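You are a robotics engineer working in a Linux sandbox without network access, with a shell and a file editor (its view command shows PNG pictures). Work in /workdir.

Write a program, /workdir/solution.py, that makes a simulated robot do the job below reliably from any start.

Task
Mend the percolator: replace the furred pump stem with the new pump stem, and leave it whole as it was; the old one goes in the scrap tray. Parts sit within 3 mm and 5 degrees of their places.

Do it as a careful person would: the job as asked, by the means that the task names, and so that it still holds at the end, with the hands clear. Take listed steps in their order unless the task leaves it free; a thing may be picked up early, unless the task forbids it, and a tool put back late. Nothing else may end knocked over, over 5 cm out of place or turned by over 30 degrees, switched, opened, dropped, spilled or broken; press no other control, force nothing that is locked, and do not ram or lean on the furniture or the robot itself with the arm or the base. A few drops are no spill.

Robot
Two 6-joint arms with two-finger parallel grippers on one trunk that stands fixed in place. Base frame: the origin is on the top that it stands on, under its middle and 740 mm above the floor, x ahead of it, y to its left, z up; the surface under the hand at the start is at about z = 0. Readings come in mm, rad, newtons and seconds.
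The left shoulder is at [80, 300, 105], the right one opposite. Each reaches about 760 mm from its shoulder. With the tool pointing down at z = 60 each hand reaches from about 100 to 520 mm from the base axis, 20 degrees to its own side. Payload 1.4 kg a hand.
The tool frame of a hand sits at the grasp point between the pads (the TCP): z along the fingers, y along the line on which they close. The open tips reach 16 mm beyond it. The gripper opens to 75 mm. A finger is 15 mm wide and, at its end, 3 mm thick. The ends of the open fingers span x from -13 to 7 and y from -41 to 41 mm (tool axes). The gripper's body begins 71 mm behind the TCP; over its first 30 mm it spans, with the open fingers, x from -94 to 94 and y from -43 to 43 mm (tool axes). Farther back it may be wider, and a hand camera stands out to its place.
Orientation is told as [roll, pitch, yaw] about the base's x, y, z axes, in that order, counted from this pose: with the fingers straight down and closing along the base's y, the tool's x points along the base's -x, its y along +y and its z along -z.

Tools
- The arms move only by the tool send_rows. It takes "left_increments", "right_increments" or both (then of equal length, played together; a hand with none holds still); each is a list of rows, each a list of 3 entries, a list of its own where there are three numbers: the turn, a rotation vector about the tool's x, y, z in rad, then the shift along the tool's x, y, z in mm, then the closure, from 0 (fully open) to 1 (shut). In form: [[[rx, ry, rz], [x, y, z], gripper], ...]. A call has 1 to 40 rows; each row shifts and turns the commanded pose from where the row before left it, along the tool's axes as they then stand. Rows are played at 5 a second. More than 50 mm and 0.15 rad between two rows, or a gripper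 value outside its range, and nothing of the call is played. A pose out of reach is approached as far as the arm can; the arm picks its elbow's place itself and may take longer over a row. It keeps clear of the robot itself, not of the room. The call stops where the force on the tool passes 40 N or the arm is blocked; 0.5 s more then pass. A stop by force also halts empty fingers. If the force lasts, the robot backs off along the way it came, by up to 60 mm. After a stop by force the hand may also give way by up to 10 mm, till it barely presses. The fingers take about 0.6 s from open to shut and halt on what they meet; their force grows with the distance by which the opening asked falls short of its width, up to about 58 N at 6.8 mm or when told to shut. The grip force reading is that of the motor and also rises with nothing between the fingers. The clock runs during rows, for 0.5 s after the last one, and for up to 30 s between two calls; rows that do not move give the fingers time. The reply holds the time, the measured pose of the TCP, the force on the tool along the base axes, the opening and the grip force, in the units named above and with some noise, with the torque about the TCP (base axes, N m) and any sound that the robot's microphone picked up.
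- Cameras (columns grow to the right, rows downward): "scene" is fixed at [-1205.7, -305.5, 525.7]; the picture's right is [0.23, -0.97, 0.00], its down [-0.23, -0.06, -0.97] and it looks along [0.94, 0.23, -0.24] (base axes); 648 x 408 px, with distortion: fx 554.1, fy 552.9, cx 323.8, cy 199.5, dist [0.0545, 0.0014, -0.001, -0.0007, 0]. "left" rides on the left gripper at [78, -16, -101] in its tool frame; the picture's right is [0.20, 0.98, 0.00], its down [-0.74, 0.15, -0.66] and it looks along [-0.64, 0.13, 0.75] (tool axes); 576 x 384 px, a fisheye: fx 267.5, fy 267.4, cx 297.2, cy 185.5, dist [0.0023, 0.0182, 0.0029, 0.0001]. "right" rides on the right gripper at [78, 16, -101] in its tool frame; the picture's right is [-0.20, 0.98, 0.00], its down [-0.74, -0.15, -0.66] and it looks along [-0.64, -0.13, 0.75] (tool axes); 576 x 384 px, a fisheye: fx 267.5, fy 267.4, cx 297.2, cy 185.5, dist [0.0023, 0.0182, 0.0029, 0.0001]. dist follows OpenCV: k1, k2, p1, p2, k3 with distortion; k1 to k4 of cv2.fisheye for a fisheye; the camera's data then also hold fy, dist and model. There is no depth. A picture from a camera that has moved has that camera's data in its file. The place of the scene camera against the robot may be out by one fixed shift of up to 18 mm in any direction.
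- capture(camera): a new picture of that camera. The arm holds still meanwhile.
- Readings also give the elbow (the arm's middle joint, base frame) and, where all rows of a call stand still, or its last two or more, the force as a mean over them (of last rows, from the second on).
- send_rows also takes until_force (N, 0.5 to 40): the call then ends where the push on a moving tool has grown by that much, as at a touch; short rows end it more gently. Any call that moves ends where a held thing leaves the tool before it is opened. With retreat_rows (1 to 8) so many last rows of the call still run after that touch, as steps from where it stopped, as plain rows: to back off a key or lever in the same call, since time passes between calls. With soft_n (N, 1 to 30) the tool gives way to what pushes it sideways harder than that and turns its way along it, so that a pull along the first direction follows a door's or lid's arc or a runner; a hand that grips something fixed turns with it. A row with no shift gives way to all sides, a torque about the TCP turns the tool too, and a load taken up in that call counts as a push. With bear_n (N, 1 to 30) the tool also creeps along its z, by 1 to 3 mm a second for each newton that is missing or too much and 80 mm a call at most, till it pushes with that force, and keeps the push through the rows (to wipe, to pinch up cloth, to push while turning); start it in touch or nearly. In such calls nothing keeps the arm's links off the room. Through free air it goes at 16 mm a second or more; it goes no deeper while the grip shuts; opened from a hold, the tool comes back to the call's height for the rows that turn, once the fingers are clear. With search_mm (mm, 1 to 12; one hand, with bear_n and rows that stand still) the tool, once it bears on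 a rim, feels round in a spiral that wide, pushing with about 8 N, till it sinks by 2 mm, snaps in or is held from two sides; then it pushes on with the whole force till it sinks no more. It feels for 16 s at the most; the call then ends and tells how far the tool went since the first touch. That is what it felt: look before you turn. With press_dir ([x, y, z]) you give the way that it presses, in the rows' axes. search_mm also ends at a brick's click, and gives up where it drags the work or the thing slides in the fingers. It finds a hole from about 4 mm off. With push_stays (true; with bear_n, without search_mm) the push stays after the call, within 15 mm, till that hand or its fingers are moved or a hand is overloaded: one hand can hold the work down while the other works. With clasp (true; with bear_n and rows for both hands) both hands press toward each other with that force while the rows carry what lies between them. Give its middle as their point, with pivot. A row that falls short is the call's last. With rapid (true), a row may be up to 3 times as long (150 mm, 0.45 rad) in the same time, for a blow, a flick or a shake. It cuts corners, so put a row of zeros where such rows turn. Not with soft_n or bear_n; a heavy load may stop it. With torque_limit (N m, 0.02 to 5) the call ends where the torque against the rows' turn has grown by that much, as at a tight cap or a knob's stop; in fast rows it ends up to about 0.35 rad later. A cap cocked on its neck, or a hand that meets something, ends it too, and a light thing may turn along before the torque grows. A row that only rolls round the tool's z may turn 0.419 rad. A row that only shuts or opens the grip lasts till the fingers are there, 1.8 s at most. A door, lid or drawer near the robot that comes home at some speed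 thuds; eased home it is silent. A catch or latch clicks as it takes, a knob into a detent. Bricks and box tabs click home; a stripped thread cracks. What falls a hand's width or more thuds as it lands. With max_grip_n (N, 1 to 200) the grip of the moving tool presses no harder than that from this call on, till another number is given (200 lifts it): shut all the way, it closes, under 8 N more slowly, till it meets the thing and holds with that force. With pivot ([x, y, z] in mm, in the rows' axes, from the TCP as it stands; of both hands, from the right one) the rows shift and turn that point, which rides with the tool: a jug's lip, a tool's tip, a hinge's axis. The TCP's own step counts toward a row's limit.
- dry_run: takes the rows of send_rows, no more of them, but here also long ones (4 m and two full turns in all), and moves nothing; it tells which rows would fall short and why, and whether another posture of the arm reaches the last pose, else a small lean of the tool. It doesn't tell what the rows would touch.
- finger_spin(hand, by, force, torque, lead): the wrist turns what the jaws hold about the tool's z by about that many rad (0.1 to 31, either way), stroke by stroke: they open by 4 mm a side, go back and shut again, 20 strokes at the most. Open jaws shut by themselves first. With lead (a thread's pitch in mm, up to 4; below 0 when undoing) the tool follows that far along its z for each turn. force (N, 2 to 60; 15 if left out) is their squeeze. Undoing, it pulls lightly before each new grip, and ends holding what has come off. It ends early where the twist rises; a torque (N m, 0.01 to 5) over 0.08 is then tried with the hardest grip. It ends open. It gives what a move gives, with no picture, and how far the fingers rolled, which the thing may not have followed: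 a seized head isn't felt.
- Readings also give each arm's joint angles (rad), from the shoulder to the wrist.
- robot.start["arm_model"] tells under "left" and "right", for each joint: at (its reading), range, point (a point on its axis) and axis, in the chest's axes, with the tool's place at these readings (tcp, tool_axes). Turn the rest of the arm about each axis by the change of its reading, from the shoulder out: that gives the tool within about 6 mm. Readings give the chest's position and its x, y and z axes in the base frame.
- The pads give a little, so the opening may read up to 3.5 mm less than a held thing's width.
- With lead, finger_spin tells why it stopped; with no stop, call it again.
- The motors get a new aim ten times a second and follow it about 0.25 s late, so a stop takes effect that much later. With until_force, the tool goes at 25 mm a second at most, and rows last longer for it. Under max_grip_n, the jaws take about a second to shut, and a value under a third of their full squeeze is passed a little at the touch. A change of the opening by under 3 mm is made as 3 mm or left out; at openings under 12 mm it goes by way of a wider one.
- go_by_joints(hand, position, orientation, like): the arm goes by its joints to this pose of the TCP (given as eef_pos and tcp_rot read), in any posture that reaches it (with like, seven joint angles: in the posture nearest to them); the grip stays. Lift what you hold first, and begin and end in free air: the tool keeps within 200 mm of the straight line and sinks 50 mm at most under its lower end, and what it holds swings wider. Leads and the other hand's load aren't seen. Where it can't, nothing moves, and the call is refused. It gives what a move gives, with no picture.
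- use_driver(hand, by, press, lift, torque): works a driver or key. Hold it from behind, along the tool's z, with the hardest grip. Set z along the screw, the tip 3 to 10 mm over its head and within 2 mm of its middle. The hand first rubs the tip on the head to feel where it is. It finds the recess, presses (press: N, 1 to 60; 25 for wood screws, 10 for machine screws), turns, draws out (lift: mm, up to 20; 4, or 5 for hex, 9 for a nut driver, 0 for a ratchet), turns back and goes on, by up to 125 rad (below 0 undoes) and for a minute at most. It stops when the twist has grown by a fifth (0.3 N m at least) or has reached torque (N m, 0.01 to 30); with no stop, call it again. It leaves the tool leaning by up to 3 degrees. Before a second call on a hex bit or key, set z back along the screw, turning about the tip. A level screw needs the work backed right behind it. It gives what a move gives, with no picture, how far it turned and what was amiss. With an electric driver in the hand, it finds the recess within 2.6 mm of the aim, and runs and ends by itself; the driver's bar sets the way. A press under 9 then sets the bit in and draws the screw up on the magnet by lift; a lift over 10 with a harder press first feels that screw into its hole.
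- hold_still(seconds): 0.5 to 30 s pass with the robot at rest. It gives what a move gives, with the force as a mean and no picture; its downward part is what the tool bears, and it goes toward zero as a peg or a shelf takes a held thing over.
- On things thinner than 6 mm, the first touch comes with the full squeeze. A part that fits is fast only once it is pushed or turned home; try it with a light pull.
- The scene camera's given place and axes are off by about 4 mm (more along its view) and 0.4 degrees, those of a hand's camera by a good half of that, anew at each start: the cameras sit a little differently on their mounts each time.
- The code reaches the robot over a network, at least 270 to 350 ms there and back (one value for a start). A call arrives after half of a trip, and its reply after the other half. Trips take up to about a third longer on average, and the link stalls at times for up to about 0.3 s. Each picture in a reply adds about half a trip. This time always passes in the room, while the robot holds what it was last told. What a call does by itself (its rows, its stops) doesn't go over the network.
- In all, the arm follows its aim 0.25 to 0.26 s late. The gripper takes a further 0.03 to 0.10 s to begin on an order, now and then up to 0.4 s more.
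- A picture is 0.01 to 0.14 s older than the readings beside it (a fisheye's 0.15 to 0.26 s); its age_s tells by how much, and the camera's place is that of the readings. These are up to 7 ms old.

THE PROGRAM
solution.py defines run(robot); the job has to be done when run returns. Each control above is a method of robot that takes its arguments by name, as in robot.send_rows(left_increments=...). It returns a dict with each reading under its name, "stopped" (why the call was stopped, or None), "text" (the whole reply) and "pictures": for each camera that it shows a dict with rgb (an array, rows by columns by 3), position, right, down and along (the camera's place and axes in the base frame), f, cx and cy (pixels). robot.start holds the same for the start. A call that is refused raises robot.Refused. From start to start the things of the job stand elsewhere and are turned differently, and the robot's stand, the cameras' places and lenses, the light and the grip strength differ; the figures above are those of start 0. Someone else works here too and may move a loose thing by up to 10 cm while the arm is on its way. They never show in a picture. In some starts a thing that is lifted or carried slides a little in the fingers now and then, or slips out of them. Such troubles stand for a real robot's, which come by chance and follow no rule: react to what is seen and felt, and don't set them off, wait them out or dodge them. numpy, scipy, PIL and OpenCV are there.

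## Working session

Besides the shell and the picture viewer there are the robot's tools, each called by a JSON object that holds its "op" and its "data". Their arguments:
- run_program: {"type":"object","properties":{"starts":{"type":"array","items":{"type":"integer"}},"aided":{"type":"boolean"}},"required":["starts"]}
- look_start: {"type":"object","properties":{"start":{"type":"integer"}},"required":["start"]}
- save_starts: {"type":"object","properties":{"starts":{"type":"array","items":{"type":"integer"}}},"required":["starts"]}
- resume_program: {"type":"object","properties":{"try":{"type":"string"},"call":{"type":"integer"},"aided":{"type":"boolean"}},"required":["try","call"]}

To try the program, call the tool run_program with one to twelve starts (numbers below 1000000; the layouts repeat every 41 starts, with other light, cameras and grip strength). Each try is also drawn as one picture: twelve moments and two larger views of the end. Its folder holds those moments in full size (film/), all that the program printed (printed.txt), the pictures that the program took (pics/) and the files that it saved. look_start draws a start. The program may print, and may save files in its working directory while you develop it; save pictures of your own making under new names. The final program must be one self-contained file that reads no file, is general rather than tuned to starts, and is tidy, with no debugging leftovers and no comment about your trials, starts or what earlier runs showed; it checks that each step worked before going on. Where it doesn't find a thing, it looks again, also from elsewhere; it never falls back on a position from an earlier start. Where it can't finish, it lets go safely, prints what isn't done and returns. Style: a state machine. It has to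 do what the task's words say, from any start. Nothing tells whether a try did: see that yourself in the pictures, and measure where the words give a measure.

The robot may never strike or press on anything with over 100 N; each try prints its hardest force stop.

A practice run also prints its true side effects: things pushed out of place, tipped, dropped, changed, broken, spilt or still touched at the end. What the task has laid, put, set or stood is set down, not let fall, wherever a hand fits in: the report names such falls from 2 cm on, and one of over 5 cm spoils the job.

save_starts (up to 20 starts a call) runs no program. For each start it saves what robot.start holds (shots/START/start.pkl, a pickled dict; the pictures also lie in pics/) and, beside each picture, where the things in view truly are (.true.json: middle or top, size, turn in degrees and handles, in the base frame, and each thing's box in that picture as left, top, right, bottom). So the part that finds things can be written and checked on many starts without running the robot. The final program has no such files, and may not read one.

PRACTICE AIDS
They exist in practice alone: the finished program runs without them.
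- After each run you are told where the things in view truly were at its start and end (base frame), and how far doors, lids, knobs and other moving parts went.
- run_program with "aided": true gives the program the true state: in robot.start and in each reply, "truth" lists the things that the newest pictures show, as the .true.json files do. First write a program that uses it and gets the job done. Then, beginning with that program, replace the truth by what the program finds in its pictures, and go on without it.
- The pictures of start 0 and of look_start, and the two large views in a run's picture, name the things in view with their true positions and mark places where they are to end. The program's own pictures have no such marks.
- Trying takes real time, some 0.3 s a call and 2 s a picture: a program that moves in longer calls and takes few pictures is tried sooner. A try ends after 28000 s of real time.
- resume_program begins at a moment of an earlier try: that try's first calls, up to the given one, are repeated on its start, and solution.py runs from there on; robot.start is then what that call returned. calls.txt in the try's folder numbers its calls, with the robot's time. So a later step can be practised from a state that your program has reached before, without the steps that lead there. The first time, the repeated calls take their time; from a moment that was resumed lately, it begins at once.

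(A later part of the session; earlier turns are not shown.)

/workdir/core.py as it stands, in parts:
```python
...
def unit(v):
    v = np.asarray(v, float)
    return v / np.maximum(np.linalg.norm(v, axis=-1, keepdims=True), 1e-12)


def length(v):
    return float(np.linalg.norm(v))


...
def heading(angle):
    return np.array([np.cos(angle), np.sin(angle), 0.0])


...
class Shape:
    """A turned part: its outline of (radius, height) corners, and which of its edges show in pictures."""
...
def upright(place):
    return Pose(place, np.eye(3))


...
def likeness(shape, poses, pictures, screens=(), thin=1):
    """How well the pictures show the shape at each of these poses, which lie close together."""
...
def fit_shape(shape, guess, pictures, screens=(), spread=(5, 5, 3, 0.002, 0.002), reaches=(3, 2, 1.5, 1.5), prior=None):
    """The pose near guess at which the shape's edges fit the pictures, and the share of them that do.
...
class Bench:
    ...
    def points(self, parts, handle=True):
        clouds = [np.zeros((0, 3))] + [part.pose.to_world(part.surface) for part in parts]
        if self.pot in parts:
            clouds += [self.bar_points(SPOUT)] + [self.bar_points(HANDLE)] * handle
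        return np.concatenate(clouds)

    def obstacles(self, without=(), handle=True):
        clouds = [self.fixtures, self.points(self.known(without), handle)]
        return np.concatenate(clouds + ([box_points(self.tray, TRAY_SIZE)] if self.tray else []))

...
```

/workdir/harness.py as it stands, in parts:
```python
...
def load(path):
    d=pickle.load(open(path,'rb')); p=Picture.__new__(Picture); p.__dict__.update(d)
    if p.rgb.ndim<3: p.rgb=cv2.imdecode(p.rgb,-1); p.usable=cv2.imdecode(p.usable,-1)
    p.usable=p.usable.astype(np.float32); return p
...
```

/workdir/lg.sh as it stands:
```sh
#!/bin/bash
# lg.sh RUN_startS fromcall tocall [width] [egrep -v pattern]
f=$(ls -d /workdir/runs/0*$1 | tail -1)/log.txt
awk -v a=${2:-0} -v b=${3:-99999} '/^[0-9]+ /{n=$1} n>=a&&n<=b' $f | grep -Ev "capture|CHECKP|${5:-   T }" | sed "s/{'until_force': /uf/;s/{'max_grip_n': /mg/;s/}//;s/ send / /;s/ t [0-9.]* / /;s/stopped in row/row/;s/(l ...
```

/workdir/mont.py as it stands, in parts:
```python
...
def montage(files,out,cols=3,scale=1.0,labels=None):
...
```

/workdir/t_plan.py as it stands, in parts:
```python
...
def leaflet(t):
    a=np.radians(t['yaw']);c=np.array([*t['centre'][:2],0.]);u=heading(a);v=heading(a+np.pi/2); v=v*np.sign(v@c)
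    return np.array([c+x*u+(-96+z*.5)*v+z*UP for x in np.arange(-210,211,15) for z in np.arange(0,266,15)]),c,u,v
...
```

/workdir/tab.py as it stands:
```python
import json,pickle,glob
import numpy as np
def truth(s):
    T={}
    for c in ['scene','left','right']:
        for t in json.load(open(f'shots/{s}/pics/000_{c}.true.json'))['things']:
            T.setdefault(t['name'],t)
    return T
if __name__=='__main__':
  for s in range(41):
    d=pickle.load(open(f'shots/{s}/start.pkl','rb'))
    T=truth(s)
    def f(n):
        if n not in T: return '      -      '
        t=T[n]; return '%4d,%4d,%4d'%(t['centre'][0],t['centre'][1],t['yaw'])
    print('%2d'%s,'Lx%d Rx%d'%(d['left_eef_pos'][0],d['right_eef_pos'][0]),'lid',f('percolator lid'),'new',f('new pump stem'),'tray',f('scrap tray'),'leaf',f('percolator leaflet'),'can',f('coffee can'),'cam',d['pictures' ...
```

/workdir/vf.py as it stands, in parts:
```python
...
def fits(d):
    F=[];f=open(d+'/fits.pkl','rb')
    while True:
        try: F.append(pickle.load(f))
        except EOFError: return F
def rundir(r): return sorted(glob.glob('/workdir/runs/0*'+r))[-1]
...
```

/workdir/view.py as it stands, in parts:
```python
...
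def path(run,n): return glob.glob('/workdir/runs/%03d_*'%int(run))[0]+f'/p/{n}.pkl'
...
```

{"op": "run_program", "data": {"starts": [0,6,8], "aided": true}}

```text
start 0: the program ran to its end; ended at 810 s after 353 calls; force stops 0; side effects: none; picture: runs/023_start0/film.png
truly, at the start (base frame, mm): percolator pot middle [403.0, 161.0, 63.0], turned -125.0 degrees; spreader plate middle [406.0, 166.0, 122.0], turned -125.0 degrees; percolator lid middle [406.0, 166.0, 143.0], turned -125.0 degrees; furred pump stem middle [406.0, 166.0, 73.0], turned -125.0 degrees; perc scrap top [212.0, -141.0, 4.0], turned -135.0 degrees; coffee can middle [297.0, -509.0, 70.0], turned -145.0 degrees; scrap tray middle [212.0, -141.0, 14.0], turned -135.0 degrees; percolator leaflet middle [580.0, -101.0, 133.0], turned -141.0 degrees
truly, at the end (base frame, mm): percolator pot middle [395.0, 170.0, 63.0], turned -117.0 degrees; percolator lid middle [397.0, 175.0, 143.0], turned -120.0 degrees; furred pump stem middle [214.0, -147.0, 73.0], turned 147.0 degrees; perc scrap top [212.0, -141.0, 4.0], turned -135.0 degrees; coffee can middle [297.0, -509.0, 70.0], turned -145.0 degrees; scrap tray middle [212.0, -141.0, 14.0], turned -135.0 degrees

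start 6: the program ran to its end; ended at 569 s after 277 calls; force stops 0; side effects: none; picture: runs/023_start6/film.png
truly, at the start (base frame, mm): percolator pot middle [321.0, 145.0, 63.0], turned -55.0 degrees; new pump stem middle [216.0, -125.0, 69.0], turned 72.0 degrees; percolator lid middle [318.0, 150.0, 143.0], turned -55.0 degrees; perc scrap top [400.0, -200.0, 4.0], turned -90.0 degrees; scrap tray middle [400.0, -200.0, 14.0], turned -90.0 degrees; percolator leaflet middle [588.0, 142.0, 133.0], turned -98.0 degrees; coffee can middle [720.0, -400.0, 70.0], turned -100.0 degrees
truly, at the end (base frame, mm): percolator pot middle [323.0, 144.0, 63.0], turned -54.0 degrees; new pump stem middle [318.0, 150.0, 73.0], turned 112.0 degrees; spreader plate middle [319.0, 150.0, 122.0], turned -52.0 degrees; percolator lid middle [320.0, 149.0, 143.0], turned -53.0 degrees; furred pump stem middle [402.0, -198.0, 73.0], turned -113.0 degrees; perc scrap top [400.0, -200.0, 4.0], turned -90.0 degrees; scrap tray middle [400.0, -200.0, 14.0], turned -90.0 degrees

start 8: the program ran to its end; ended at 688 s after 306 calls; force stops 0; side effects: none; picture: runs/023_start8/film.png
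truly, at the start (base frame, mm): percolator pot middle [209.0, -25.0, 63.0], turned -102.0 degrees; new pump stem middle [238.0, -204.0, 69.0], turned 86.0 degrees; percolator lid middle [211.0, -19.0, 143.0], turned -102.0 degrees; perc scrap top [400.0, -300.0, 4.0], turned -90.0 degrees; scrap tray middle [400.0, -300.0, 14.0], turned -90.0 degrees; percolator leaflet middle [540.0, 48.0, 133.0], turned -107.0 degrees; coffee can middle [720.0, -500.0, 70.0], turned -100.0 degrees
truly, at the end (base frame, mm): percolator pot middle [208.0, -25.0, 63.0], turned -102.0 degrees; new pump stem middle [211.0, -20.0, 73.0], turned 149.0 degrees; spreader plate middle [210.0, -19.0, 122.0], turned -99.0 degrees; percolator lid middle [209.0, -19.0, 143.0], turned -103.0 degrees; furred pump stem middle [406.0, -299.0, 73.0], turned -167.0 degrees; perc scrap top [400.0, -300.0, 4.0], turned -90.0 degrees; scrap tray middle [400.0, -300.0, 14.0], turned -90.0 degrees
```

```bash
cd /workdir; cp core.py good_023.py; for s in 0 6 8; do echo "--- $s"; cat runs/023_start$s/printed.txt | head; grep -E "^== (approach|reach_handle|recover|find_host)|!!|\?\?|heard" runs/023_start$s/log.txt | cut -c1-150; grep "   T " runs/023_start$s/log.txt | tail -1; done
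```

```text
--- 0
== reach_handle call 44 left lid -> [282.5 461.5   0. ] pitch 25 swings [0. 0.]
58 send l 6 {'until_force': 25} t 118.6 [393.2, 169.5, 200.0] F [-0.3, 0.1, -1.3] w 28.2 39.8 heard: pop
== approach call 70 left spreader plate -> [417.1 429.9   0. ] pitch 30 swings [0. 0.]
== approach call 89 left basket -> [257.8 108.9   0. ] pitch 30 swings [0. 0.]
== approach call 109 left furred stem -> [ 99.7 -78.    0. ] pitch 30 swings [0. 0.]
== approach call 129 left spring -> new stem pitch 35 swings [0. 0.]
== approach call 174 left new stem -> pot pitch 35 swings [0. 0.]
== approach call 205 left basket -> new stem pitch 30 swings [0. 0.]
== find_host call 219
== find_host call 229
== find_host call 237
== approach call 256 left spreader plate -> new stem pitch 30 swings [0. 0.]
== find_host call 270
== approach call 288 left lid -> pot pitch 25 swings [0. 0.]
== find_host call 303
319 send l 9 {'until_force': 22} t 720.9 [394.1, 176.2, 161.5] F [-2.8, 0.6, 2.4] w 28.5 34.3 heard: snap stopped in row 9 (left hand): TOUCH
== approach call 323 right furred stem -> [ 210. -144.    4.] pitch 30 swings [0. 0.]
   ?? command off 0.8 deg, lag [-4.1  3.5  6.4]
   ?? command off 1.1 deg, lag [-4.1  3.5  6.4]
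   ?? command off 0.8 deg, lag [-4.1  3.5  6.4]
   ?? command off 0.8 deg, lag [-4.1  3.5  6.4]
   ?? command off 0.9 deg, lag [-4.1  3.5  6.4]
   ?? command off 1.1 deg, lag [-4.1  3.5  6.4]
   ?? command off 0.9 deg, lag [-4.1  3.5  6.4]
   ?? command off 1.0 deg, lag [-4.1  3.5  6.4]
   ?? command off 1.0 deg, lag [-4.1  3.5  6.4]
   ?? command off 1.1 deg, lag [-4.1  3.5  6.4]
   ?? command off 1.1 deg, lag [-4.1  3.5  6.4]
   ?? command off 1.1 deg, lag [-4.1  3.5  6.4]
   ?? command off 1.0 deg, lag [-4.1  3.5  6.4]
   ?? command off 1.3 deg, lag [-4.1  3.5  6.4]
   T percopot [395.0, 170.0] [0.0, 125.0] t0 | spreaplat [399.0, 174.0] [115.0, 130.0] t0 | percolid [397.0, 175.0] [119.0, 166.0] t0 | furrestem [214.0, -147.0] [4.0, 141.0] t0 | scraptray [212.0, -141.0] [0.0, 28.0] t0 | newstem [398.0, 175.0] [4.0, 141.0] t0 | grounbask [398.0, 175.0] [75.0, 115.0] t0 | baskespri [398.0, 174.0] [59.0, 75.0] t0
--- 6
== reach_handle call 44 left lid -> [257.9 491.1   0. ] pitch 25 swings [0. 0.]
61 send l 6 {'until_force': 25} t 123.8 [314.9, 145.6, 202.2] F [-1.4, -0.2, -1.0] w 28.5 37.1 heard: pop
== approach call 74 left spreader plate -> [395.6 478.5   0. ] pitch 30 swings [0. 0.]
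== approach call 92 left basket -> [250.1 629.2   0. ] pitch 30 swings [0. 0.]
== approach call 110 left furred stem -> [294.1   0.7   0. ] pitch 35 swings [0. 0.]
== approach call 129 left spring -> new stem pitch 35 swings [15.  0.]
== approach call 157 left new stem -> pot pitch 35 swings [0. 0.]
== approach call 180 left basket -> new stem pitch 30 swings [0. 0.]
== approach call 203 left spreader plate -> new stem pitch 30 swings [0. 0.]
== approach call 229 left lid -> pot pitch 25 swings [0. 0.]
250 send l 9 {'until_force': 22} t 510.9 [315.5, 145.0, 166.1] F [-4.9, 2.2, 9.1] w 28.5 32.4 heard: snap stopped in row 9 (left hand): TOUCH
== approach call 254 right furred stem -> [ 398. -200.    4.] pitch 30 swings [0. 0.]
   T percopot [323.0, 144.0] [0.0, 125.0] t0 | newstem [318.0, 150.0] [4.0, 141.0] t0 | percolid [320.0, 149.0] [119.0, 166.0] t0 | scraptray [400.0, -200.0] [0.0, 28.0] t0 | spreaplat [319.0, 150.0] [115.0, 130.0] t0 | furrestem [402.0, -198.0] [4.0, 141.0] t0 | grounbask [319.0, 150.0] [75.0, 115.0] t0 | baskespri [317.0, 151.0] [59.0, 75.0] t0
--- 8
== reach_handle call 44 left lid -> [257.7 490.9   0. ] pitch 25 swings [0. 0.]
58 send l 6 {'until_force': 25} t 122.3 [211.7, -22.2, 200.8] F [0.1, 0.4, -0.6] w 28.4 39.4 heard: pop
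== approach call 70 left spreader plate -> [395.4 478.3   0. ] pitch 30 swings [0. 0.]
== approach call 89 left basket -> [334.2 319.1   0. ] pitch 30 swings [0. 0.]
== approach call 108 left furred stem -> [367.3  76.5   0. ] pitch 35 swings [0. 0.]
== approach call 126 left new stem -> [384.1 181.9   0. ] pitch 45 swings [30.  0.]
== approach call 130 right spring -> new stem pitch 35 swings [ 15. -30.]
== find_host call 152
== approach call 175 right new stem -> pot pitch 35 swings [-30.   0.]
== approach call 202 left basket -> new stem pitch 30 swings [0. 0.]
== approach call 233 left spreader plate -> new stem pitch 30 swings [0. 0.]
== approach call 259 left lid -> pot pitch 25 swings [0. 0.]
278 send l 8 {'until_force': 22} t 618.5 [211.5, -21.1, 165.2] F [-1.1, 1.5, 1.4] w 28.4 40.2 heard: snap stopped in row 8 (left hand): TOUCH
== approach call 282 right furred stem -> [ 402. -300.    4.] pitch 30 swings [  0. -45.]
   T percopot [208.0, -25.0] [0.0, 125.0] t0 | newstem [211.0, -20.0] [4.0, 141.0] t0 | percolid [209.0, -19.0] [119.0, 166.0] t0 | scraptray [400.0, -300.0] [0.0, 28.0] t0 | spreaplat [210.0, -19.0] [115.0, 130.0] t0 | furrestem [406.0, -299.0] [4.0, 141.0] t0 | grounbask [210.0, -20.0] [75.0, 115.0] t0 | baskespri [210.0, -20.0] [59.0, 75.0] t0
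```

View /workdir/runs/023_start0/film.png

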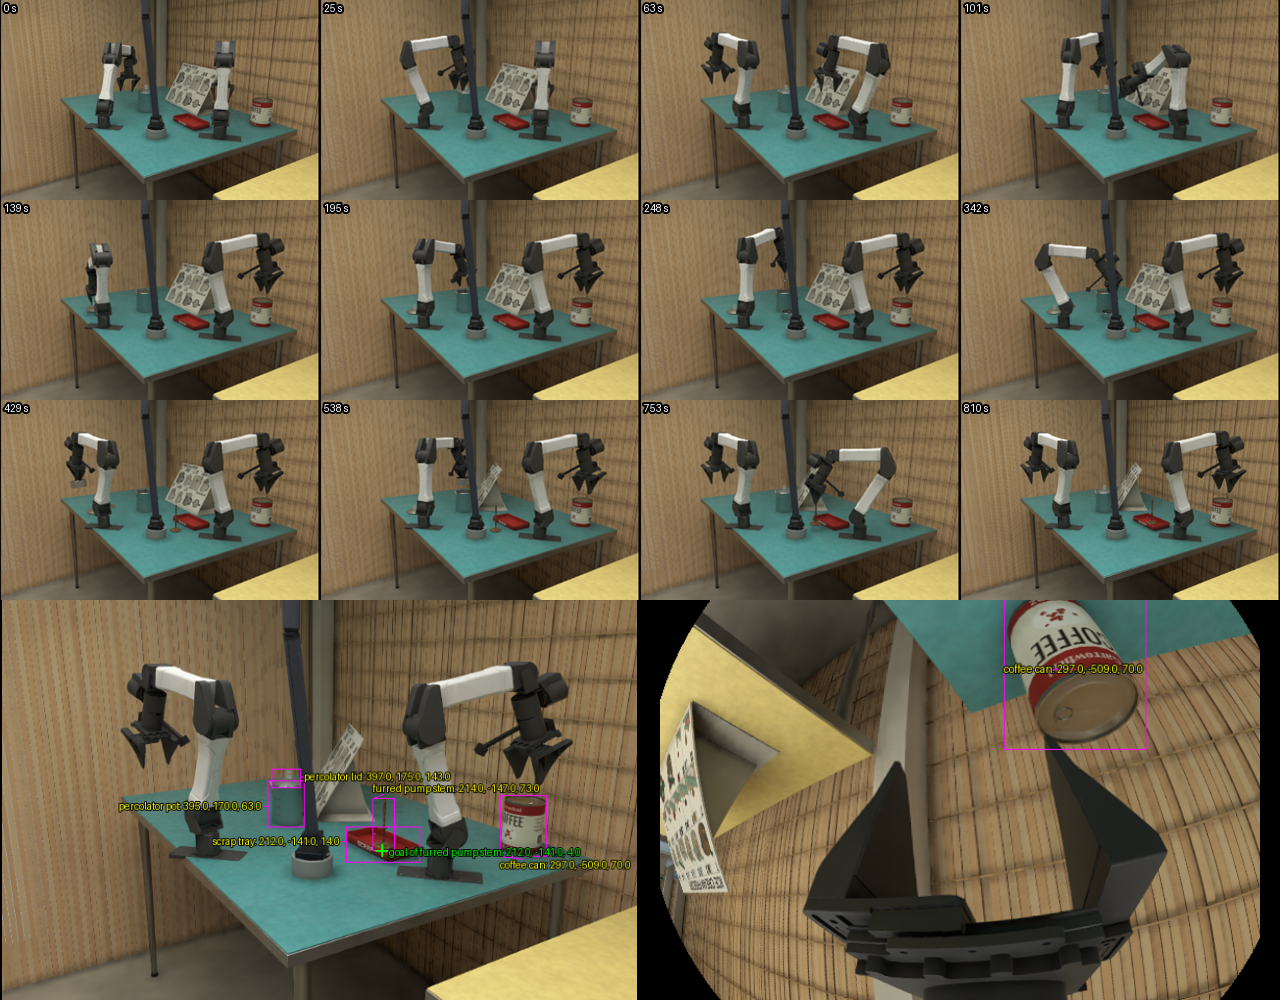

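```bash
cd /workdir && ./lg.sh 23_start0 212 256 175 "   T " | cut -c1-175; python - <<'E'
from vf import *
d=rundir('23_start0')
import os
last=None
for n in sorted(int(f[:-4]) for f in os.listdir(d+'/p') if f[0].isdigit()):
    T=pickle.load(open(f'{d}/p/{n}.pkl','rb'))['T']; t=T.get('percolator leaflet'); v=(t['centre'],t['yaw'])
    if v!=last: print(n,v)
    last=v
E
```

```text
212 l 1  [252.8,107.5,41.6] F [-0.2,-0.5,0.0] w 36.5 0.1
213 l 4 mg30 [252.9,106.9,41.4] F [-0.1,-0.6,0.6] w 13.0 27.5
== lift call 213
214 l 6 uf8 [251.9,107.7,75.8] F [1.0,0.2,-0.2] w 13.0 27.1
   fit_held BASKET [255.3 108.8  32.3] lean [ 1.2 -0.5] q 0.74 err [-1.7 -0.2 -1.7] tilt 0
== align call 215
216 l 18  [405.9,129.9,203.8] F [-0.6,0.2,-1.0] w 13.0 27.2
218 l 3  [428.5,190.6,202.4] F [1.4,-1.2,-0.3] w 13.0 27.6
   fit_held BASKET [432.7 190.4 157.2] lean [ 0.2 -0. ] q 0.77 err [ 0.7 -0.6 -3.8] tilt 1
   fit_stan POT [396.6 170.7  -5.6] lean [-0.2  0. ] q 0.39 err [-2.1 -0.6 -5.6] tilt 0
== find_host call 219
220 l 31  [172.0,496.2,223.5] F [0.6,0.1,0.8] w 13.0 26.5
221 r 40  [451.9,-192.5,221.8] F [-3.3,-2.2,-1.2] w 75.0 0.2
222 r 20  [366.0,92.4,217.8] F [0.7,1.0,0.5] w 75.0 0.0
   search_s POT [397.5 178.6  -6.1] lean [0. 0.] q 0.80 err [ 0.9  3.2 -6.1] tilt 0
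== align call 223
224 r 40  [349.6,-420.5,222.6] F [1.3,-0.8,1.0] w 75.0 0.1
225 r 20  [174.8,-487.8,221.7] F [-0.6,-0.2,0.4] w 75.0 0.1
226 l 33  [405.7,138.7,206.8] F [-1.3,-0.3,-1.1] w 13.0 26.9
228 l 3  [427.2,200.2,206.2] F [0.9,0.2,-0.6] w 13.0 26.6
   fit_held BASKET [431.5 200.4 160.7] lean [ 0.2 -0.5] q 0.78 err [ 0.5  0.4 -4.3] tilt 1
   fit_stan POT [389.8 180.6  -4. ] lean [ 2.  -2.7] q 0.49 err [-6.8  5.2 -4. ] tilt 0
== find_host call 229
230 l 30  [172.1,496.2,223.6] F [0.2,0.6,1.0] w 13.0 26.7
231 r 37  [368.2,105.9,218.1] F [-1.2,-1.4,-1.7] w 75.0 0.0
   search_s POT [399.1 176.1  -6.2] lean [0. 0.] q 0.85 err [ 2.5  0.7 -6.2] tilt 0
== align call 232
233 r 37  [174.7,-488.2,221.3] F [0.1,0.5,-0.7] w 75.0 0.0
234 l 34  [405.5,135.3,206.7] F [-1.3,1.3,-1.6] w 12.8 25.8
236 l 3  [428.3,197.5,205.9] F [1.3,-0.6,0.3] w 12.8 25.9
   fit_held BASKET [431.6 197.7 160. ] lean [ 1.7 -0.9] q 0.80 err [-0.4 -0.3 -4. ] tilt 1
   fit_stan POT [391.6 181.6  -4.3] lean [ 1.  -3.2] q 0.46 err [-5.1  6.2 -4.3] tilt 0
== find_host call 237
238 l 31  [172.2,496.1,224.0] F [-0.5,-0.1,-0.7] w 12.8 25.8
239 r 37  [369.0,102.7,217.6] F [-1.8,-1.3,-1.9] w 75.0 0.1
   search_s POT [400.  176.2  -6.6] lean [0. 0.] q 0.82 err [ 3.4  0.8 -6.6] tilt 0
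== align call 240
241 r 37  [176.2,-488.3,220.9] F [0.5,-0.4,-1.6] w 75.0 0.0
242 l 34  [405.8,136.1,207.7] F [-0.1,0.3,-2.1] w 12.8 25.4
244 l 3  [429.6,197.4,206.3] F [1.6,0.0,-0.1] w 12.8 25.2
   fit_held BASKET [433.5 197.1 160.4] lean [ 0.3 -0.1] q 0.77 err [ 0.5  0.1 -4.6] tilt 1
   fit_stan POT [390.9 181.7  -4.6] lean [ 1.5 -3.2] q 0.50 err [-5.8  6.3 -4.6] tilt 0
   fit_stan STEM [391.4 176.8  -0.6] lean [ 2.1 -0.5] q 0.71 err [-7.6  1.8 -4.6] tilt 0
== seat call 245
246 l 5  [391.9,175.3,194.9] F [0.8,0.3,-0.4] w 12.8 26.3
247 l 1  [392.0,174.5,196.4] F [-1.9,1.9,-1.5] w 12.8 26.0
248 l 3 uf5 [391.7,174.8,187.3] F [0.5,0.4,0.1] w 12.8 26.0
249 l 40 uf3 [392.5,174.5,181.3] F [-0.5,-0.2,-0.4] w 12.8 25.9 row 6 TOUCH
250 l 37 uf3 [393.6,174.7,115.4] F [-1.1,0.8,0.0] w 12.8 25.7 row 37 TOUCH
   feel short 6.9
== release call 250
251 l 2  [393.6,174.6,115.5] F [-0.3,-0.1,0.4] w 36.8 0.0
252 l 6  [392.6,175.1,172.0] F [-0.3,0.6,0.0] w 36.8 0.1
== check call 252
253 l 5  [358.6,208.8,221.6] F [0.2,-0.8,0.0] w 74.8 0.1
   search_s POT [392.8 177.4  -5.3] lean [0. 0.] q 0.50 err [-3.8  2.  -5.3] tilt 0
255 l 5  [285.7,235.4,253.5] F [-0.2,0.6,0.6] w 74.8 0.0
   search_s POT [398.7 174.9 -10.5] lean [0. 0.] q 0.68 err [  2.   -0.5 -10.5] tilt 0
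   fit_stan BASKET [396.4 175.2  68.9] lean [ 1.4 -0.2] q 0.58 err [-1.6  1.2 -6.1] tilt 0
== choose call 256
== approach call 256 left spreader plate -> new stem pitch 30 swings [0. 0.]
25 ([580.0, -101.0, 133.0], -141.0)
223 ([605.0, 133.0, 160.0], -166.0)
227 ([627.0, 60.0, 133.0], -164.0)
```

```bash
cd /workdir && python vf.py 23_start0 2 1.3 0 217:raw 219:raw 243 245 254 223:raw; cat > t_map.py <<'E'
"""top view of the obstacle map of a checkpoint: t_map.py 23_start0 ..."""
from vf import *
from tab import truth
from t_plan import leaflet
def topview(r):
    d=rundir(r); ck=sorted(glob.glob(d+'/ck_*.pkl'),key=lambda f:int(f.split('_')[-1][:-4]))[0]
    W,(J,_)=pickle.load(open(ck,'rb')); B=J.bench
    im=np.zeros((560,800,3),np.uint8)
    def px(p): p=np.atleast_2d(p); return np.stack([400-p[:,1]*.5,480-p[:,0]*.5],1).astype(int)
    for u in px(B.chart.points[B.free_radius>0]): cv2.rectangle(im,tuple((u-2).tolist()),tuple((u+2).tolist()),(70,70,70),-1)
    L,c,u,v=leaflet(truth(int(r.split('start')[1])%41)['percolator leaflet'])
    for u in px(L[::3]): cv2.circle(im,tuple(u.tolist()),1,(0,120,0),-1)
    F=B.obstacles()
    for u,z in zip(px(F),F[:,2]): cv2.circle(im,tuple(u.tolist()),1,(int(255-min(z,255)),100,int(min(z,255))),-1)
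    return im
if __name__=='__main__': montage([topview(r) for r in sys.argv[1:]],'v/m2.png',2,1,sys.argv[1:])
E
python t_map.py 23_start0 23_start8
```

```text
(no output)
```

View /workdir/v/m.png

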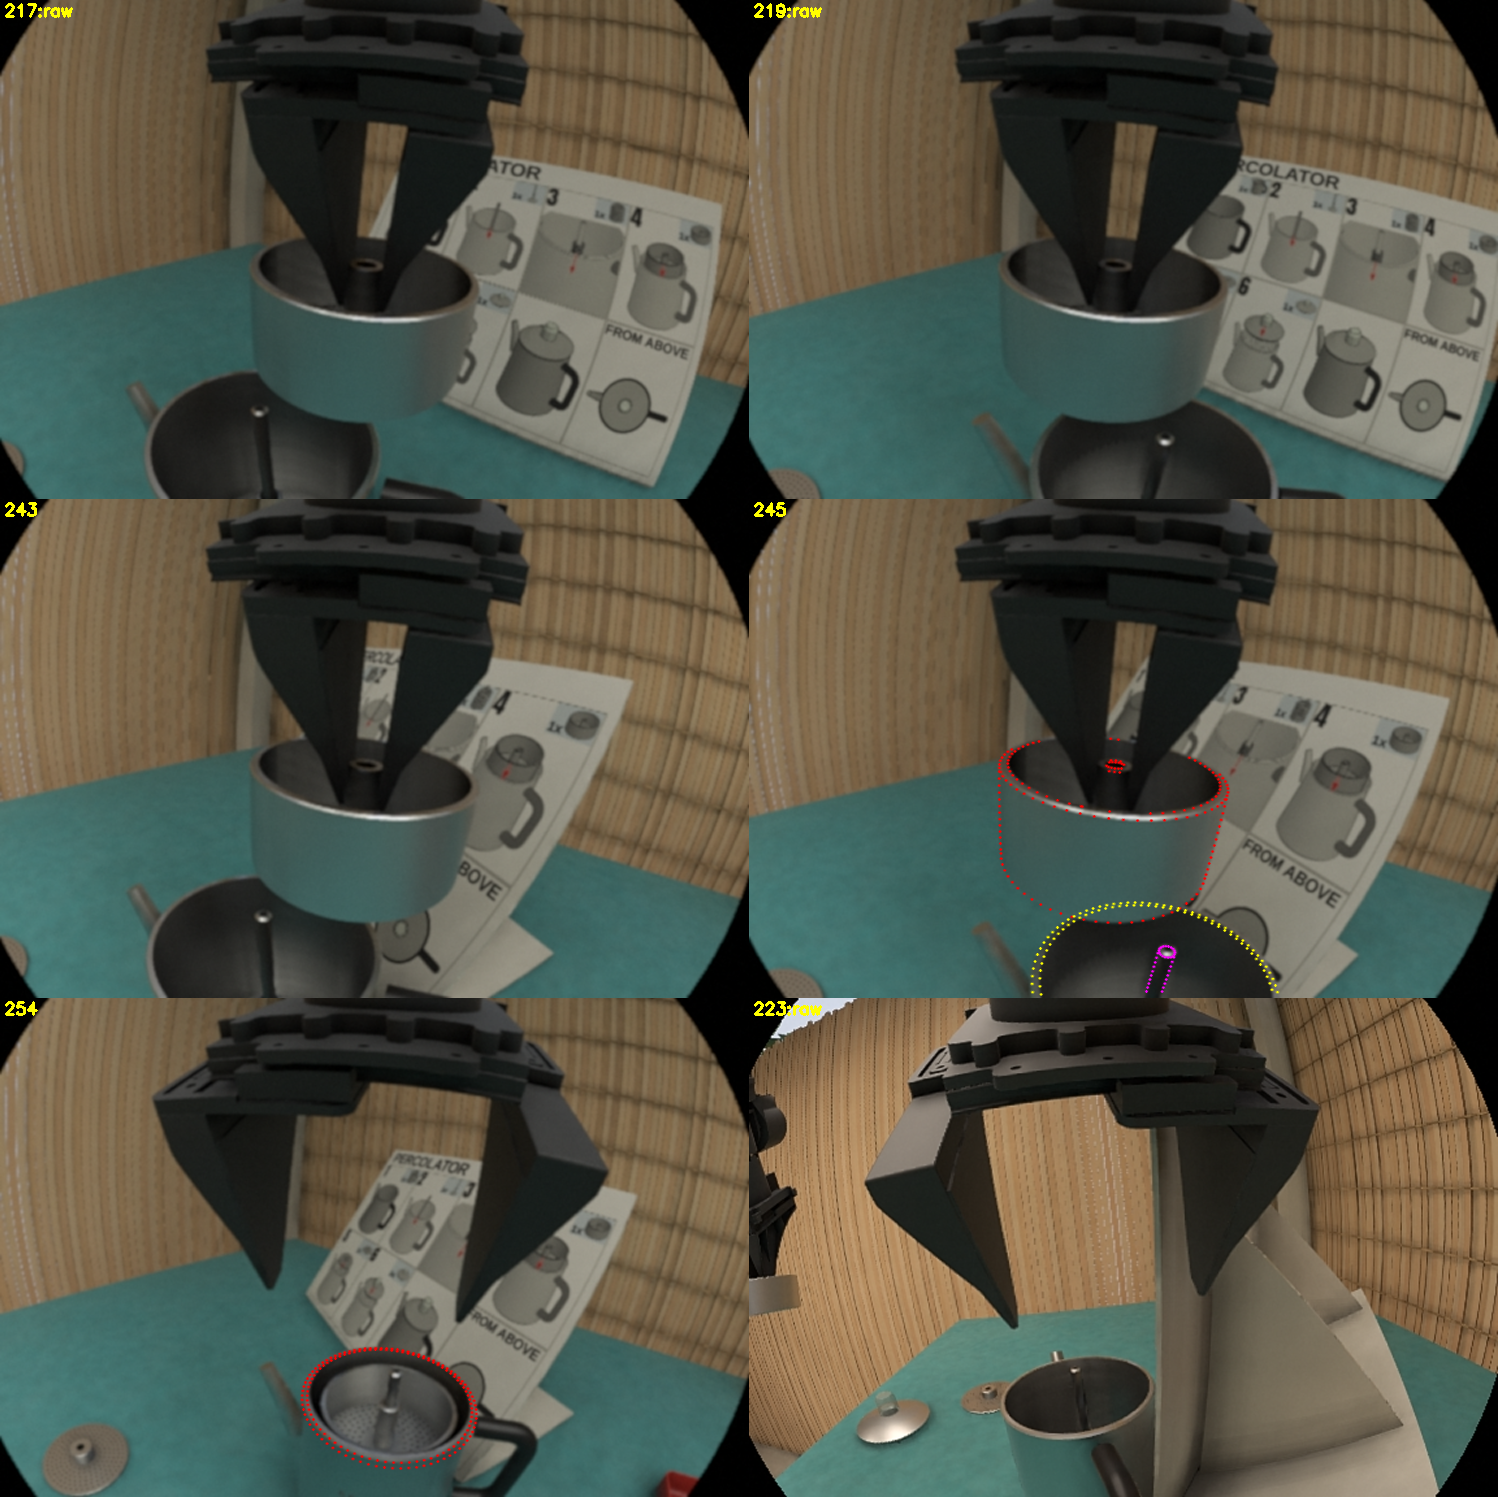

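View /workdir/v/m2.png

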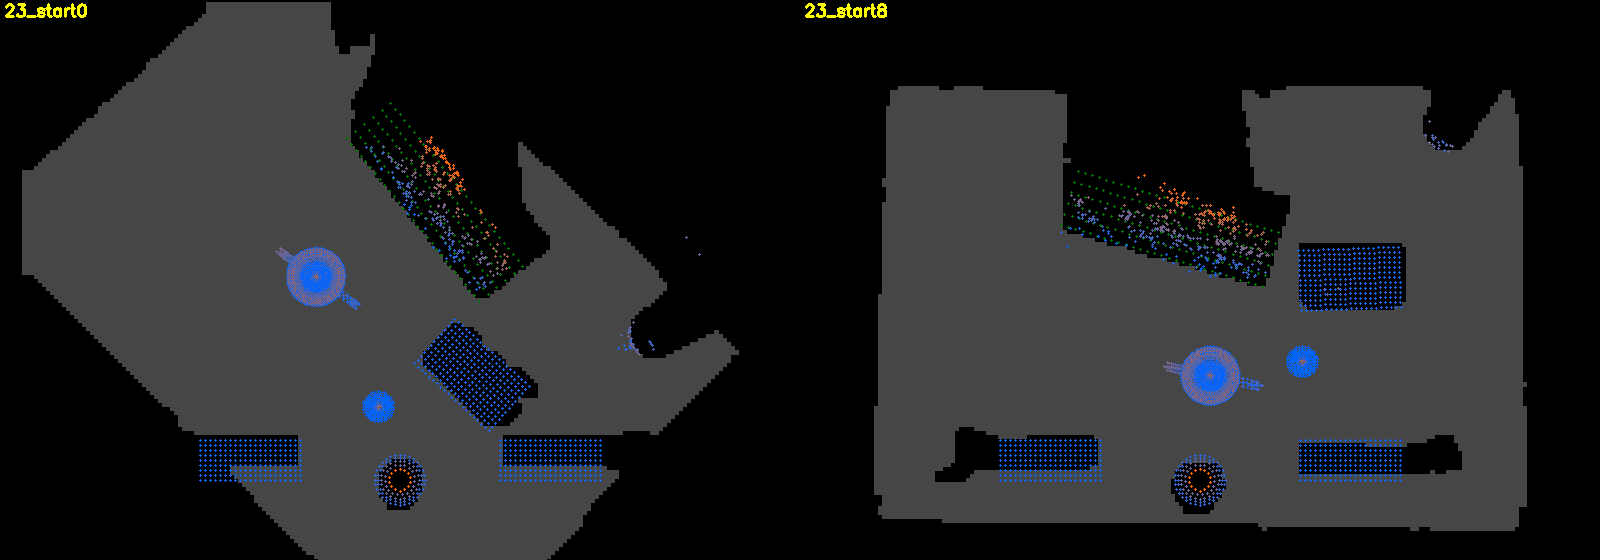

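```bash
cd /workdir && cat > t_bias.py <<'E'
"""depth bias of single-view fits against the truth: t_bias.py runs/023_*"""
from vf import *
import os
KEY={'POT':['percolator pot'],'LID':['percolator lid'],'SPREADER':['spreader'],'BASKET':['grounds'],'SPRING':['spring'],'STEM':['furred','new pump']}
def tbase(p,s,near):
    c=[]
    for k in KEY[s]:
        for n,t in p.T.items():
            if k in n:
                b=np.array([*t['centre'][:2],t['foot_top_z'][0]],float)
                if s=='POT': b-=6*heading(np.radians(t['yaw']))
                c.append(b)
    return min(c,key=lambda b:length(b-near)) if c else None
def rows(dirs):
    for d in dirs:
        for c,name,s,pose,q in fits(d):
            if not os.path.exists(f'{d}/p/{c}.pkl') or q<.5 or c<45: continue
            p=load(f'{d}/p/{c}.pkl'); b=tbase(p,s,pose.p)
            if b is None or length(b-pose.p)>15: continue
            yield d,c,name,s,pose,q,p,b
if __name__=='__main__':
    R={}
    for d,c,name,s,pose,q,p,b in rows(sys.argv[1:]):
        sh=getattr(core,s); v=b+sh.rings[0,1]*UP-p.camera.p
        R.setdefault((s,name),[]).append((d[-9:],length(v),(pose.p-b)[2],-v[2],q))
    for k,v in sorted(R.items()):
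        a=np.array([r[1:] for r in v]); print(k,len(v),'dist %.0f dz %.1f sd %.1f  pct %.2f q %.2f min %.2f'%(a[:,0].mean(),a[:,1].mean(),a[:,1].std(),100*a[:,1].mean()/a[:,2].mean(),a[:,3].mean(),a[:,3].min()),{n:round(np.mean([r[2] for r in v if r[0]==n]),1) for n in sorted({r[0] for r in v})}.values())
E
python t_bias.py runs/023_start* | sed 's/np.float64//g;s/dict_values//'; cat t_scale2.py | head -30
```

```text
('BASKET', 'fit_held') 15 dist 133 dz -2.8 sd 1.4  pct -6.31 q 0.82 min 0.72 ([(-3.3), (-2.1), (-2.5)])
('BASKET', 'fit_standing') 9 dist 184 dz -3.6 sd 1.4  pct -3.28 q 0.68 min 0.58 ([(-4.4), (-3.3), (-3.0)])
('BASKET', 'search_standing') 6 dist 293 dz -3.7 sd 1.2  pct -1.88 q 0.67 min 0.64 ([(-3.6), (-2.2), (-5.1)])
('LID', 'fit_held') 13 dist 151 dz -1.4 sd 1.0  pct -1.60 q 0.84 min 0.79 ([(-1.3), (-2.0), (-1.2)])
('LID', 'fit_standing') 9 dist 183 dz -2.0 sd 1.0  pct -1.51 q 0.86 min 0.75 ([(-2.4), (-2.4), (-1.3)])
('LID', 'search_standing') 15 dist 248 dz -2.7 sd 1.2  pct -1.43 q 0.86 min 0.68 ([(-3.4), (-3.1), (-1.6)])
('POT', 'fit_standing') 15 dist 173 dz -4.2 sd 1.5  pct -3.43 q 0.62 min 0.50 ([(-5.9), (-4.2), (-2.5)])
('POT', 'search_standing') 23 dist 233 dz -6.3 sd 1.8  pct -4.67 q 0.76 min 0.52 ([(-7.8), (-5.9), (-4.2)])
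('SPREADER', 'fit_held') 13 dist 143 dz -3.3 sd 1.2  pct -5.15 q 0.83 min 0.68 ([(-4.2), (-3.4), (-2.2)])
('SPREADER', 'fit_standing') 9 dist 189 dz -4.2 sd 1.3  pct -3.67 q 0.78 min 0.60 ([(-5.4), (-4.3), (-2.9)])
('SPREADER', 'search_standing') 6 dist 321 dz -6.0 sd 0.6  pct -2.37 q 0.88 min 0.87 ([(-6.1), (-6.6), (-5.2)])
('SPRING', 'fit_standing') 3 dist 258 dz -2.6 sd 0.3  pct -1.41 q 0.71 min 0.57 ([(-2.4), (-2.2), (-3.0)])
('STEM', 'fit_held') 18 dist 203 dz -0.9 sd 2.1  pct -0.59 q 0.84 min 0.68 ([(0.1), (-1.9), (-1.0)])
('STEM', 'fit_standing') 25 dist 262 dz -3.3 sd 2.5  pct -1.52 q 0.74 min 0.55 ([(-2.8), (-3.3), (-3.9)])
('STEM', 'search_standing') 19 dist 316 dz -2.4 sd 1.4  pct -0.99 q 0.83 min 0.70 ([(-1.9), (-2.4), (-2.9)])
from dims import *
names=[(15,n) for n in 'empty0 empty1 empty2 empty3 old_far old_hover A0 A2 old_put3'.split()]+[(17,'tip0'),(17,'tip1')]+[(14,n) for n in 'bas_far bas_hover spr_far spr_hover'.split()]+[(12,n) for n in 'spr_far spr_hover bas_far bas_hover'.split()]
O=[]
for run,n in names:
    p=P(run,n)[0];t=[t for k,t in p.T.items() if 'percolator pot' in k][0];g=tb(p,'percolator pot')-6*heading(np.radians(t['yaw']))
    out=unit((g-p.camera.p)*[1,1,0]);M=np.array([out,np.cross(UP,out),UP])
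    e,q=fit_standing(POT,upright(g),[p],(),5,6,0.005);s='%s %s cam %s pot %s lean %s q%.2f'%(run,n,M@(p.camera.p-g-[0,0,125]),M@(e.p-g),M@e.R[:,2]*57,q)
    for key,sh,tag in (('spreader',SPREADER,'spr'),('grounds',BASKET,'bas')):
        if n.startswith(tag):
            g2=tb(p,key);e2,q=fit_standing(sh,upright(g2),[p],[(POT,e)],5,6,0.005);s+=' | %s %s q%.2f'%(tag,M@(e2.p-g2),q)
    print(s)
    if n.startswith('tip') or n=='bas_hover': O.append(draw(p,[(POT,e)],3,220,e.to_world([0,0,125])))
montage(O,'v/m.png',2,1,['']*20)
```

```bash
cd /workdir && cat > t_dims.py <<'E'
"""multi-view groups of a standing part -> best radial scale"""
from t_bias import *
G={}
for d,c,name,s,pose,q,p,b in rows(sys.argv[1:]):
    if name=='fit_held': continue
    g=G.setdefault((s,d,p.side,tuple(b.round())),{})
    g[c]=(p,pose)
    if name=='fit_standing' and os.path.exists(f'{d}/p/{c-2}.pkl'):
        p2=load(f'{d}/p/{c-2}.pkl'); b2=tbase(p2,s,pose.p)
        if p2.side==p.side and b2 is not None and length(b2-b)<1.5: g.setdefault(c-2,(p2,pose))
def screens(p,s,b,pose):
    out=[]
    for s2 in('POT','LID','SPREADER','BASKET'):
        b2=tbase(p,s2,b)
        if s2!=s and b2 is not None: out.append((getattr(core,s2),upright(b2+pose.p-b)))
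    return out
def scaled(sh,k):
    o=sh.outline*[k,1];r=sh.rings*[k,1];sd=sh.sides*[k,1,k,1]
    return Shape(o,r,sd)
for s in ('POT','LID','SPREADER','BASKET','STEM'):
    res=[]
    for (s2,d,side,b),g in G.items():
        if s2!=s or len(g)<2: continue
        pics=[p for p,_ in g.values()]; pose=upright(np.mean([q.p for _,q in g.values()],axis=0)); b=np.array(b)
        rays=np.array([unit(pose.p+getattr(core,s).rings[0,1]*UP-p.camera.p) for p in pics])
        if np.degrees(np.arccos((rays@rays.T).min()))<14: continue
        ks=np.arange(.95,1.031,.005);L=[];Z=[]
        for k in ks:
            sh=scaled(getattr(core,s),k); sc=[screens(p,s,b,pose) for p in pics]
            f,q=fit_shape(sh,pose,pics,[x for x in sc[0] if x[1].p[2]<130],(5,5,5,.002,.002),(4,3,2,1.5,1.5))
            L.append(np.mean([likeness(sh,[f],[p],x)[0] for p,x in zip(pics,sc)]));Z.append(f.p[2]-b[2])
        i=int(np.argmax(ndimage.gaussian_filter1d(L,1.2,mode='nearest')));res.append((ks[i],Z[i],L[i],L[10],len(pics)))
    print(s,len(res),'median k %.3f dz %.1f'%tuple(np.median(res,axis=0)[:2]),' '.join('%.3f/%.0f/%d'%(r[0],r[1],r[4]) for r in res))
E
python t_dims.py runs/023_start* runs/021_start*
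```

```text
POT 7 median k 0.990 dz -3.4 0.985/-8/7 0.990/-8/8 0.985/-3/15 0.990/-2/12 0.990/-3/3 0.985/-3/11 0.990/-3/4
numpy/_core/fromnumeric.py:3860: RuntimeWarning: Mean of empty slice.
  return _methods._mean(a, axis=axis, dtype=dtype,
numpy/_core/_methods.py:144: RuntimeWarning: invalid value encountered in scalar divide
  ret = ret.dtype.type(ret / rcount)
Traceback (most recent call last):
  File "/workdir/t_dims.py", line 33, in <module>
    print(s,len(res),'median k %.3f dz %.1f'%tuple(np.median(res,axis=0)[:2]),' '.join('%.3f/%.0f/%d'%(r[0],r[1],r[4]) for r in res))
                                                   ~~~~~~~~~~~~~~~~~~~~~^^^^
IndexError: invalid index to scalar variable.
```

```bash
cd /workdir && sed -i 's/^    print(s,len(res)/    if res: print(s,len(res)/; s/<14: continue/<9: continue/' t_dims.py && python t_dims.py runs/023_start* runs/021_start* 2>&1 | cut -c1-400; ./lg.sh 23_start6 129 160 150 "   T |^[0-9]+ send . [0-9]+  t.*[0-9]$"; ./lg.sh 23_start0 129 176 150 "   T |^[0-9]+ send . [0-9]+  t.*[0-9]$";./lg.sh 23_start8 126 176 150 "   T |^[0-9]+ send . [0-9]+  t.*[0-9]$"
```

```text
POT 9 median k 0.985 dz -3.4 0.985/-8/7 0.990/-8/8 0.985/-3/15 0.990/-2/12 0.990/-3/3 0.955/-4/4 0.985/-3/11 0.985/-2/4 0.990/-3/4
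LID 1 median k 1.000 dz -0.5 1.000/-0/2
SPREADER 4 median k 0.985 dz -3.2 0.965/-3/3 1.030/-6/2 0.980/-3/3 0.990/-3/3
BASKET 5 median k 0.975 dz -1.8 0.975/-1/3 0.975/-2/2 0.990/-1/3 0.975/-3/3 1.010/-3/3
STEM 24 median k 1.030 dz -3.2 0.990/-10/2 1.025/1/4 0.985/-0/4 0.985/-10/2 0.975/-11/2 1.030/-5/2 1.030/-4/2 1.030/-3/4 1.015/2/2 1.030/-3/3 0.950/-5/2 1.030/-4/5 1.010/-5/2 1.015/-2/3 1.030/-5/2 1.030/-2/2 1.030/-0/3 1.015/8/6 1.010/-2/3 1.030/-3/3 1.030/-1/3 1.030/-4/3 1.030/-3/3 1.030/-3/5
   search_s STEM [291.    3.5  -1.4] lean [0. 0.] q 0.86 err [-5.   5.5 -1.4] tilt 0
== choose call 129
== approach call 129 left spring -> new stem pitch 35 swings [15.  0.]
   search_s STEM [290.8   3.7  -1.2] lean [0. 0.] q 0.89 err [-5.2  5.7 -1.2] tilt 0
== grasp call 131
   fit_stan STEM [292.8   1.7  -2.9] lean [-0.1  0.5] q 0.88 err [-3.2  3.7 -2.9] tilt 0
137 l 16 uf5 [284.9,-7.7,84.1] F [0.4,-1.2,0.9] w 38.7 0.1
138 l 4 mg15 [285.1,-7.0,83.5] F [-0.4,-0.1,-0.9] w 13.5 10.5
== lift call 138
139 l 16 uf8 [285.5,-7.4,176.7] F [-0.4,1.2,-0.6] w 13.5 10.3
== align call 140
   fit_stan STEM [ 210.5 -119.4    0.8] lean [-0.1  1.4] q 0.85 err [-5.5  5.6  0.8] tilt 0
== seat call 144
146 l 3 uf5 [202.5,-126.5,175.6] F [0.6,0.1,-0.1] w 13.5 9.9
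151 l 40 uf3 [203.2,-126.6,168.8] F [-0.3,1.1,0.0] w 13.5 10.1 row 6 TOUCH
152 l 40 uf3 [204.9,-124.5,92.9] F [-0.8,-0.3,0.0] w 13.5 10.3
153 l 5 uf3 [204.8,-125.9,86.1] F [-0.4,0.1,-0.1] w 13.5 10.2 row 5 TOUCH
   feel short 6.4
== release call 153
== check call 155
   search_s STEM [ 212.5 -118.    -1.7] lean [0. 0.] q 0.78 err [-3.5  3.  -1.7] tilt 0
   fit_stan SPRING [ 212.3 -116.5   52.8] lean [-0.1  0.3] q 0.83 err [-3.7  4.5 -2.2] tilt 0
== choose call 157
== approach call 157 left new stem -> pot pitch 35 swings [0. 0.]
   search_s STEM [ 212.  -118.7   -2. ] lean [0. 0.] q 0.83 err [-4.   2.3 -2. ] tilt 0
== grasp call 159
   search_s STEM [ 97.5 -76.5   0.4] lean [0. 0.] q 0.81 err [-0.5  2.5  0.4] tilt 0
== choose call 129
== approach call 129 left spring -> new stem pitch 35 swings [0. 0.]
   search_s STEM [ 97.5 -77.3  -0.1] lean [0. 0.] q 0.82 err [-0.5  1.7 -0.1] tilt 0
== grasp call 131
   fit_stan STEM [ 97.4 -77.9   1.7] lean [1.3 0.3] q 0.83 err [-0.6  1.1  1.7] tilt 0
138 l 16 uf5 [91.0,-76.0,84.6] F [1.2,0.5,-0.1] w 35.8 0.1
143 l 4 mg15 [91.3,-77.3,83.8] F [-1.1,0.6,-0.7] w 13.5 9.3
== lift call 143
144 l 16 uf8 [91.9,-76.5,178.2] F [0.2,0.8,-1.2] w 13.5 10.2
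== align call 145
   fit_stan STEM [145.9  45.7   1.6] lean [0.3 1.4] q 0.69 err [-2.1  3.7  1.6] tilt 0
== seat call 149
152 l 3 uf5 [140.1,50.3,168.8] F [0.6,-0.3,-0.5] w 13.5 9.3
154 l 40 uf3 [140.3,48.9,162.2] F [0.7,0.5,-0.4] w 13.5 9.8 row 6 TOUCH
155 l 40 uf3 [141.0,47.5,161.8] F [-0.3,0.8,-0.1] w 13.5 9.7 row 3 TOUCH
   feel short 88.0
== align call 156
   fit_stan STEM [145.7  43.8   0.2] lean [0.6 1. ] q 0.74 err [-2.3  1.8  0.2] tilt 0
== seat call 160
163 l 3 uf5 [140.7,47.7,167.9] F [-0.1,-0.6,-0.3] w 13.5 9.3
168 l 40 uf3 [141.4,46.4,161.8] F [-0.2,0.2,-0.2] w 13.5 9.7 row 6 TOUCH
169 l 40 uf3 [143.1,46.6,81.7] F [-0.5,0.0,0.2] w 13.5 9.1
170 l 5 uf3 [143.6,45.6,79.7] F [0.0,-0.3,-0.1] w 13.5 9.6 row 4 TOUCH
   feel short 7.8
== release call 170
== check call 172
   search_s STEM [147.2  42.8  -2.2] lean [0. 0.] q 0.79 err [-0.8 -0.2 -2.2] tilt 0
   fit_stan SPRING [148.3  43.6  52.6] lean [-0.8  0.5] q 0.74 err [-0.7 -0.4 -2.4] tilt 0
== choose call 174
== approach call 174 left new stem -> pot pitch 35 swings [0. 0.]
   search_s STEM [147.3  43.1  -2.3] lean [0. 0.] q 0.79 err [-0.7  0.1 -2.3] tilt 0
== grasp call 176
   search_s STEM [367.4  76.   -2.5] lean [0. 0.] q 0.86 err [-9.6  4.  -2.5] tilt 0
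== choose call 126
== approach call 126 left new stem -> [384.1 181.9   0. ] pitch 45 swings [30.  0.]
   search_s STEM [333.1 -83.    0.2] lean [0. 0.] q 0.31 err [ 95.1 121.    0.2] tilt 0
   search_s STEM [ 248.9 -263.    -1.5] lean [0. 0.] q 0.54 err [ 10.9 -59.   -1.5] tilt 0
== choose call 130
== approach call 130 right spring -> new stem pitch 35 swings [ 15. -30.]
   search_s STEM [372.8  70.4  -2.6] lean [0. 0.] q 0.82 err [-4.2 -1.6 -2.6] tilt 0
== grasp call 134
   fit_stan STEM [373.7  72.2  -4. ] lean [ 0.5 -0.5] q 0.83 err [-3.3  0.2 -4. ] tilt 0
141 r 16 uf5 [372.5,68.4,76.5] F [-0.3,1.1,0.9] w 36.6 0.0
146 r 4 mg15 [373.0,68.9,76.6] F [-0.2,0.3,0.6] w 13.2 13.3
== lift call 146
147 r 16 uf8 [372.2,68.6,171.1] F [-1.4,-1.0,-1.0] w 13.2 13.7
== align call 148
   fit_stan STEM [ 249.5 -255.3   -6.1] lean [-0.5 -0.3] q 0.10 err [ 11.5 -51.3  -6.1] tilt 0
== find_host call 152
   search_s STEM [ 227.  -200.7   -3.1] lean [0. 0.] q 0.84 err [-11.    3.3  -3.1] tilt 0
== align call 156
   fit_stan STEM [ 238.4 -205.8   -4.5] lean [-0.2  0.2] q 0.81 err [ 0.4 -1.8 -4.5] tilt 0
== seat call 162
165 r 3 uf5 [231.7,-202.3,160.7] F [-0.1,-0.2,0.6] w 13.2 13.2
170 r 40 uf3 [234.4,-202.0,84.3] F [0.6,-0.1,1.4] w 13.2 13.5
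171 r 8 uf3 [234.4,-201.9,75.4] F [-0.2,-0.6,-0.3] w 13.2 13.5 row 6 TOUCH
   feel short 9.3
== release call 171
== check call 173
   search_s STEM [ 237.5 -204.    -2.5] lean [0. 0.] q 0.83 err [-1.5 -0.  -2.5] tilt 0
   fit_stan SPRING [ 237.7 -204.6   52. ] lean [-0.1  0.5] q 0.57 err [-2.3 -0.6 -3. ] tilt 0
== choose call 175
== approach call 175 right new stem -> pot pitch 35 swings [-30.   0.]
```

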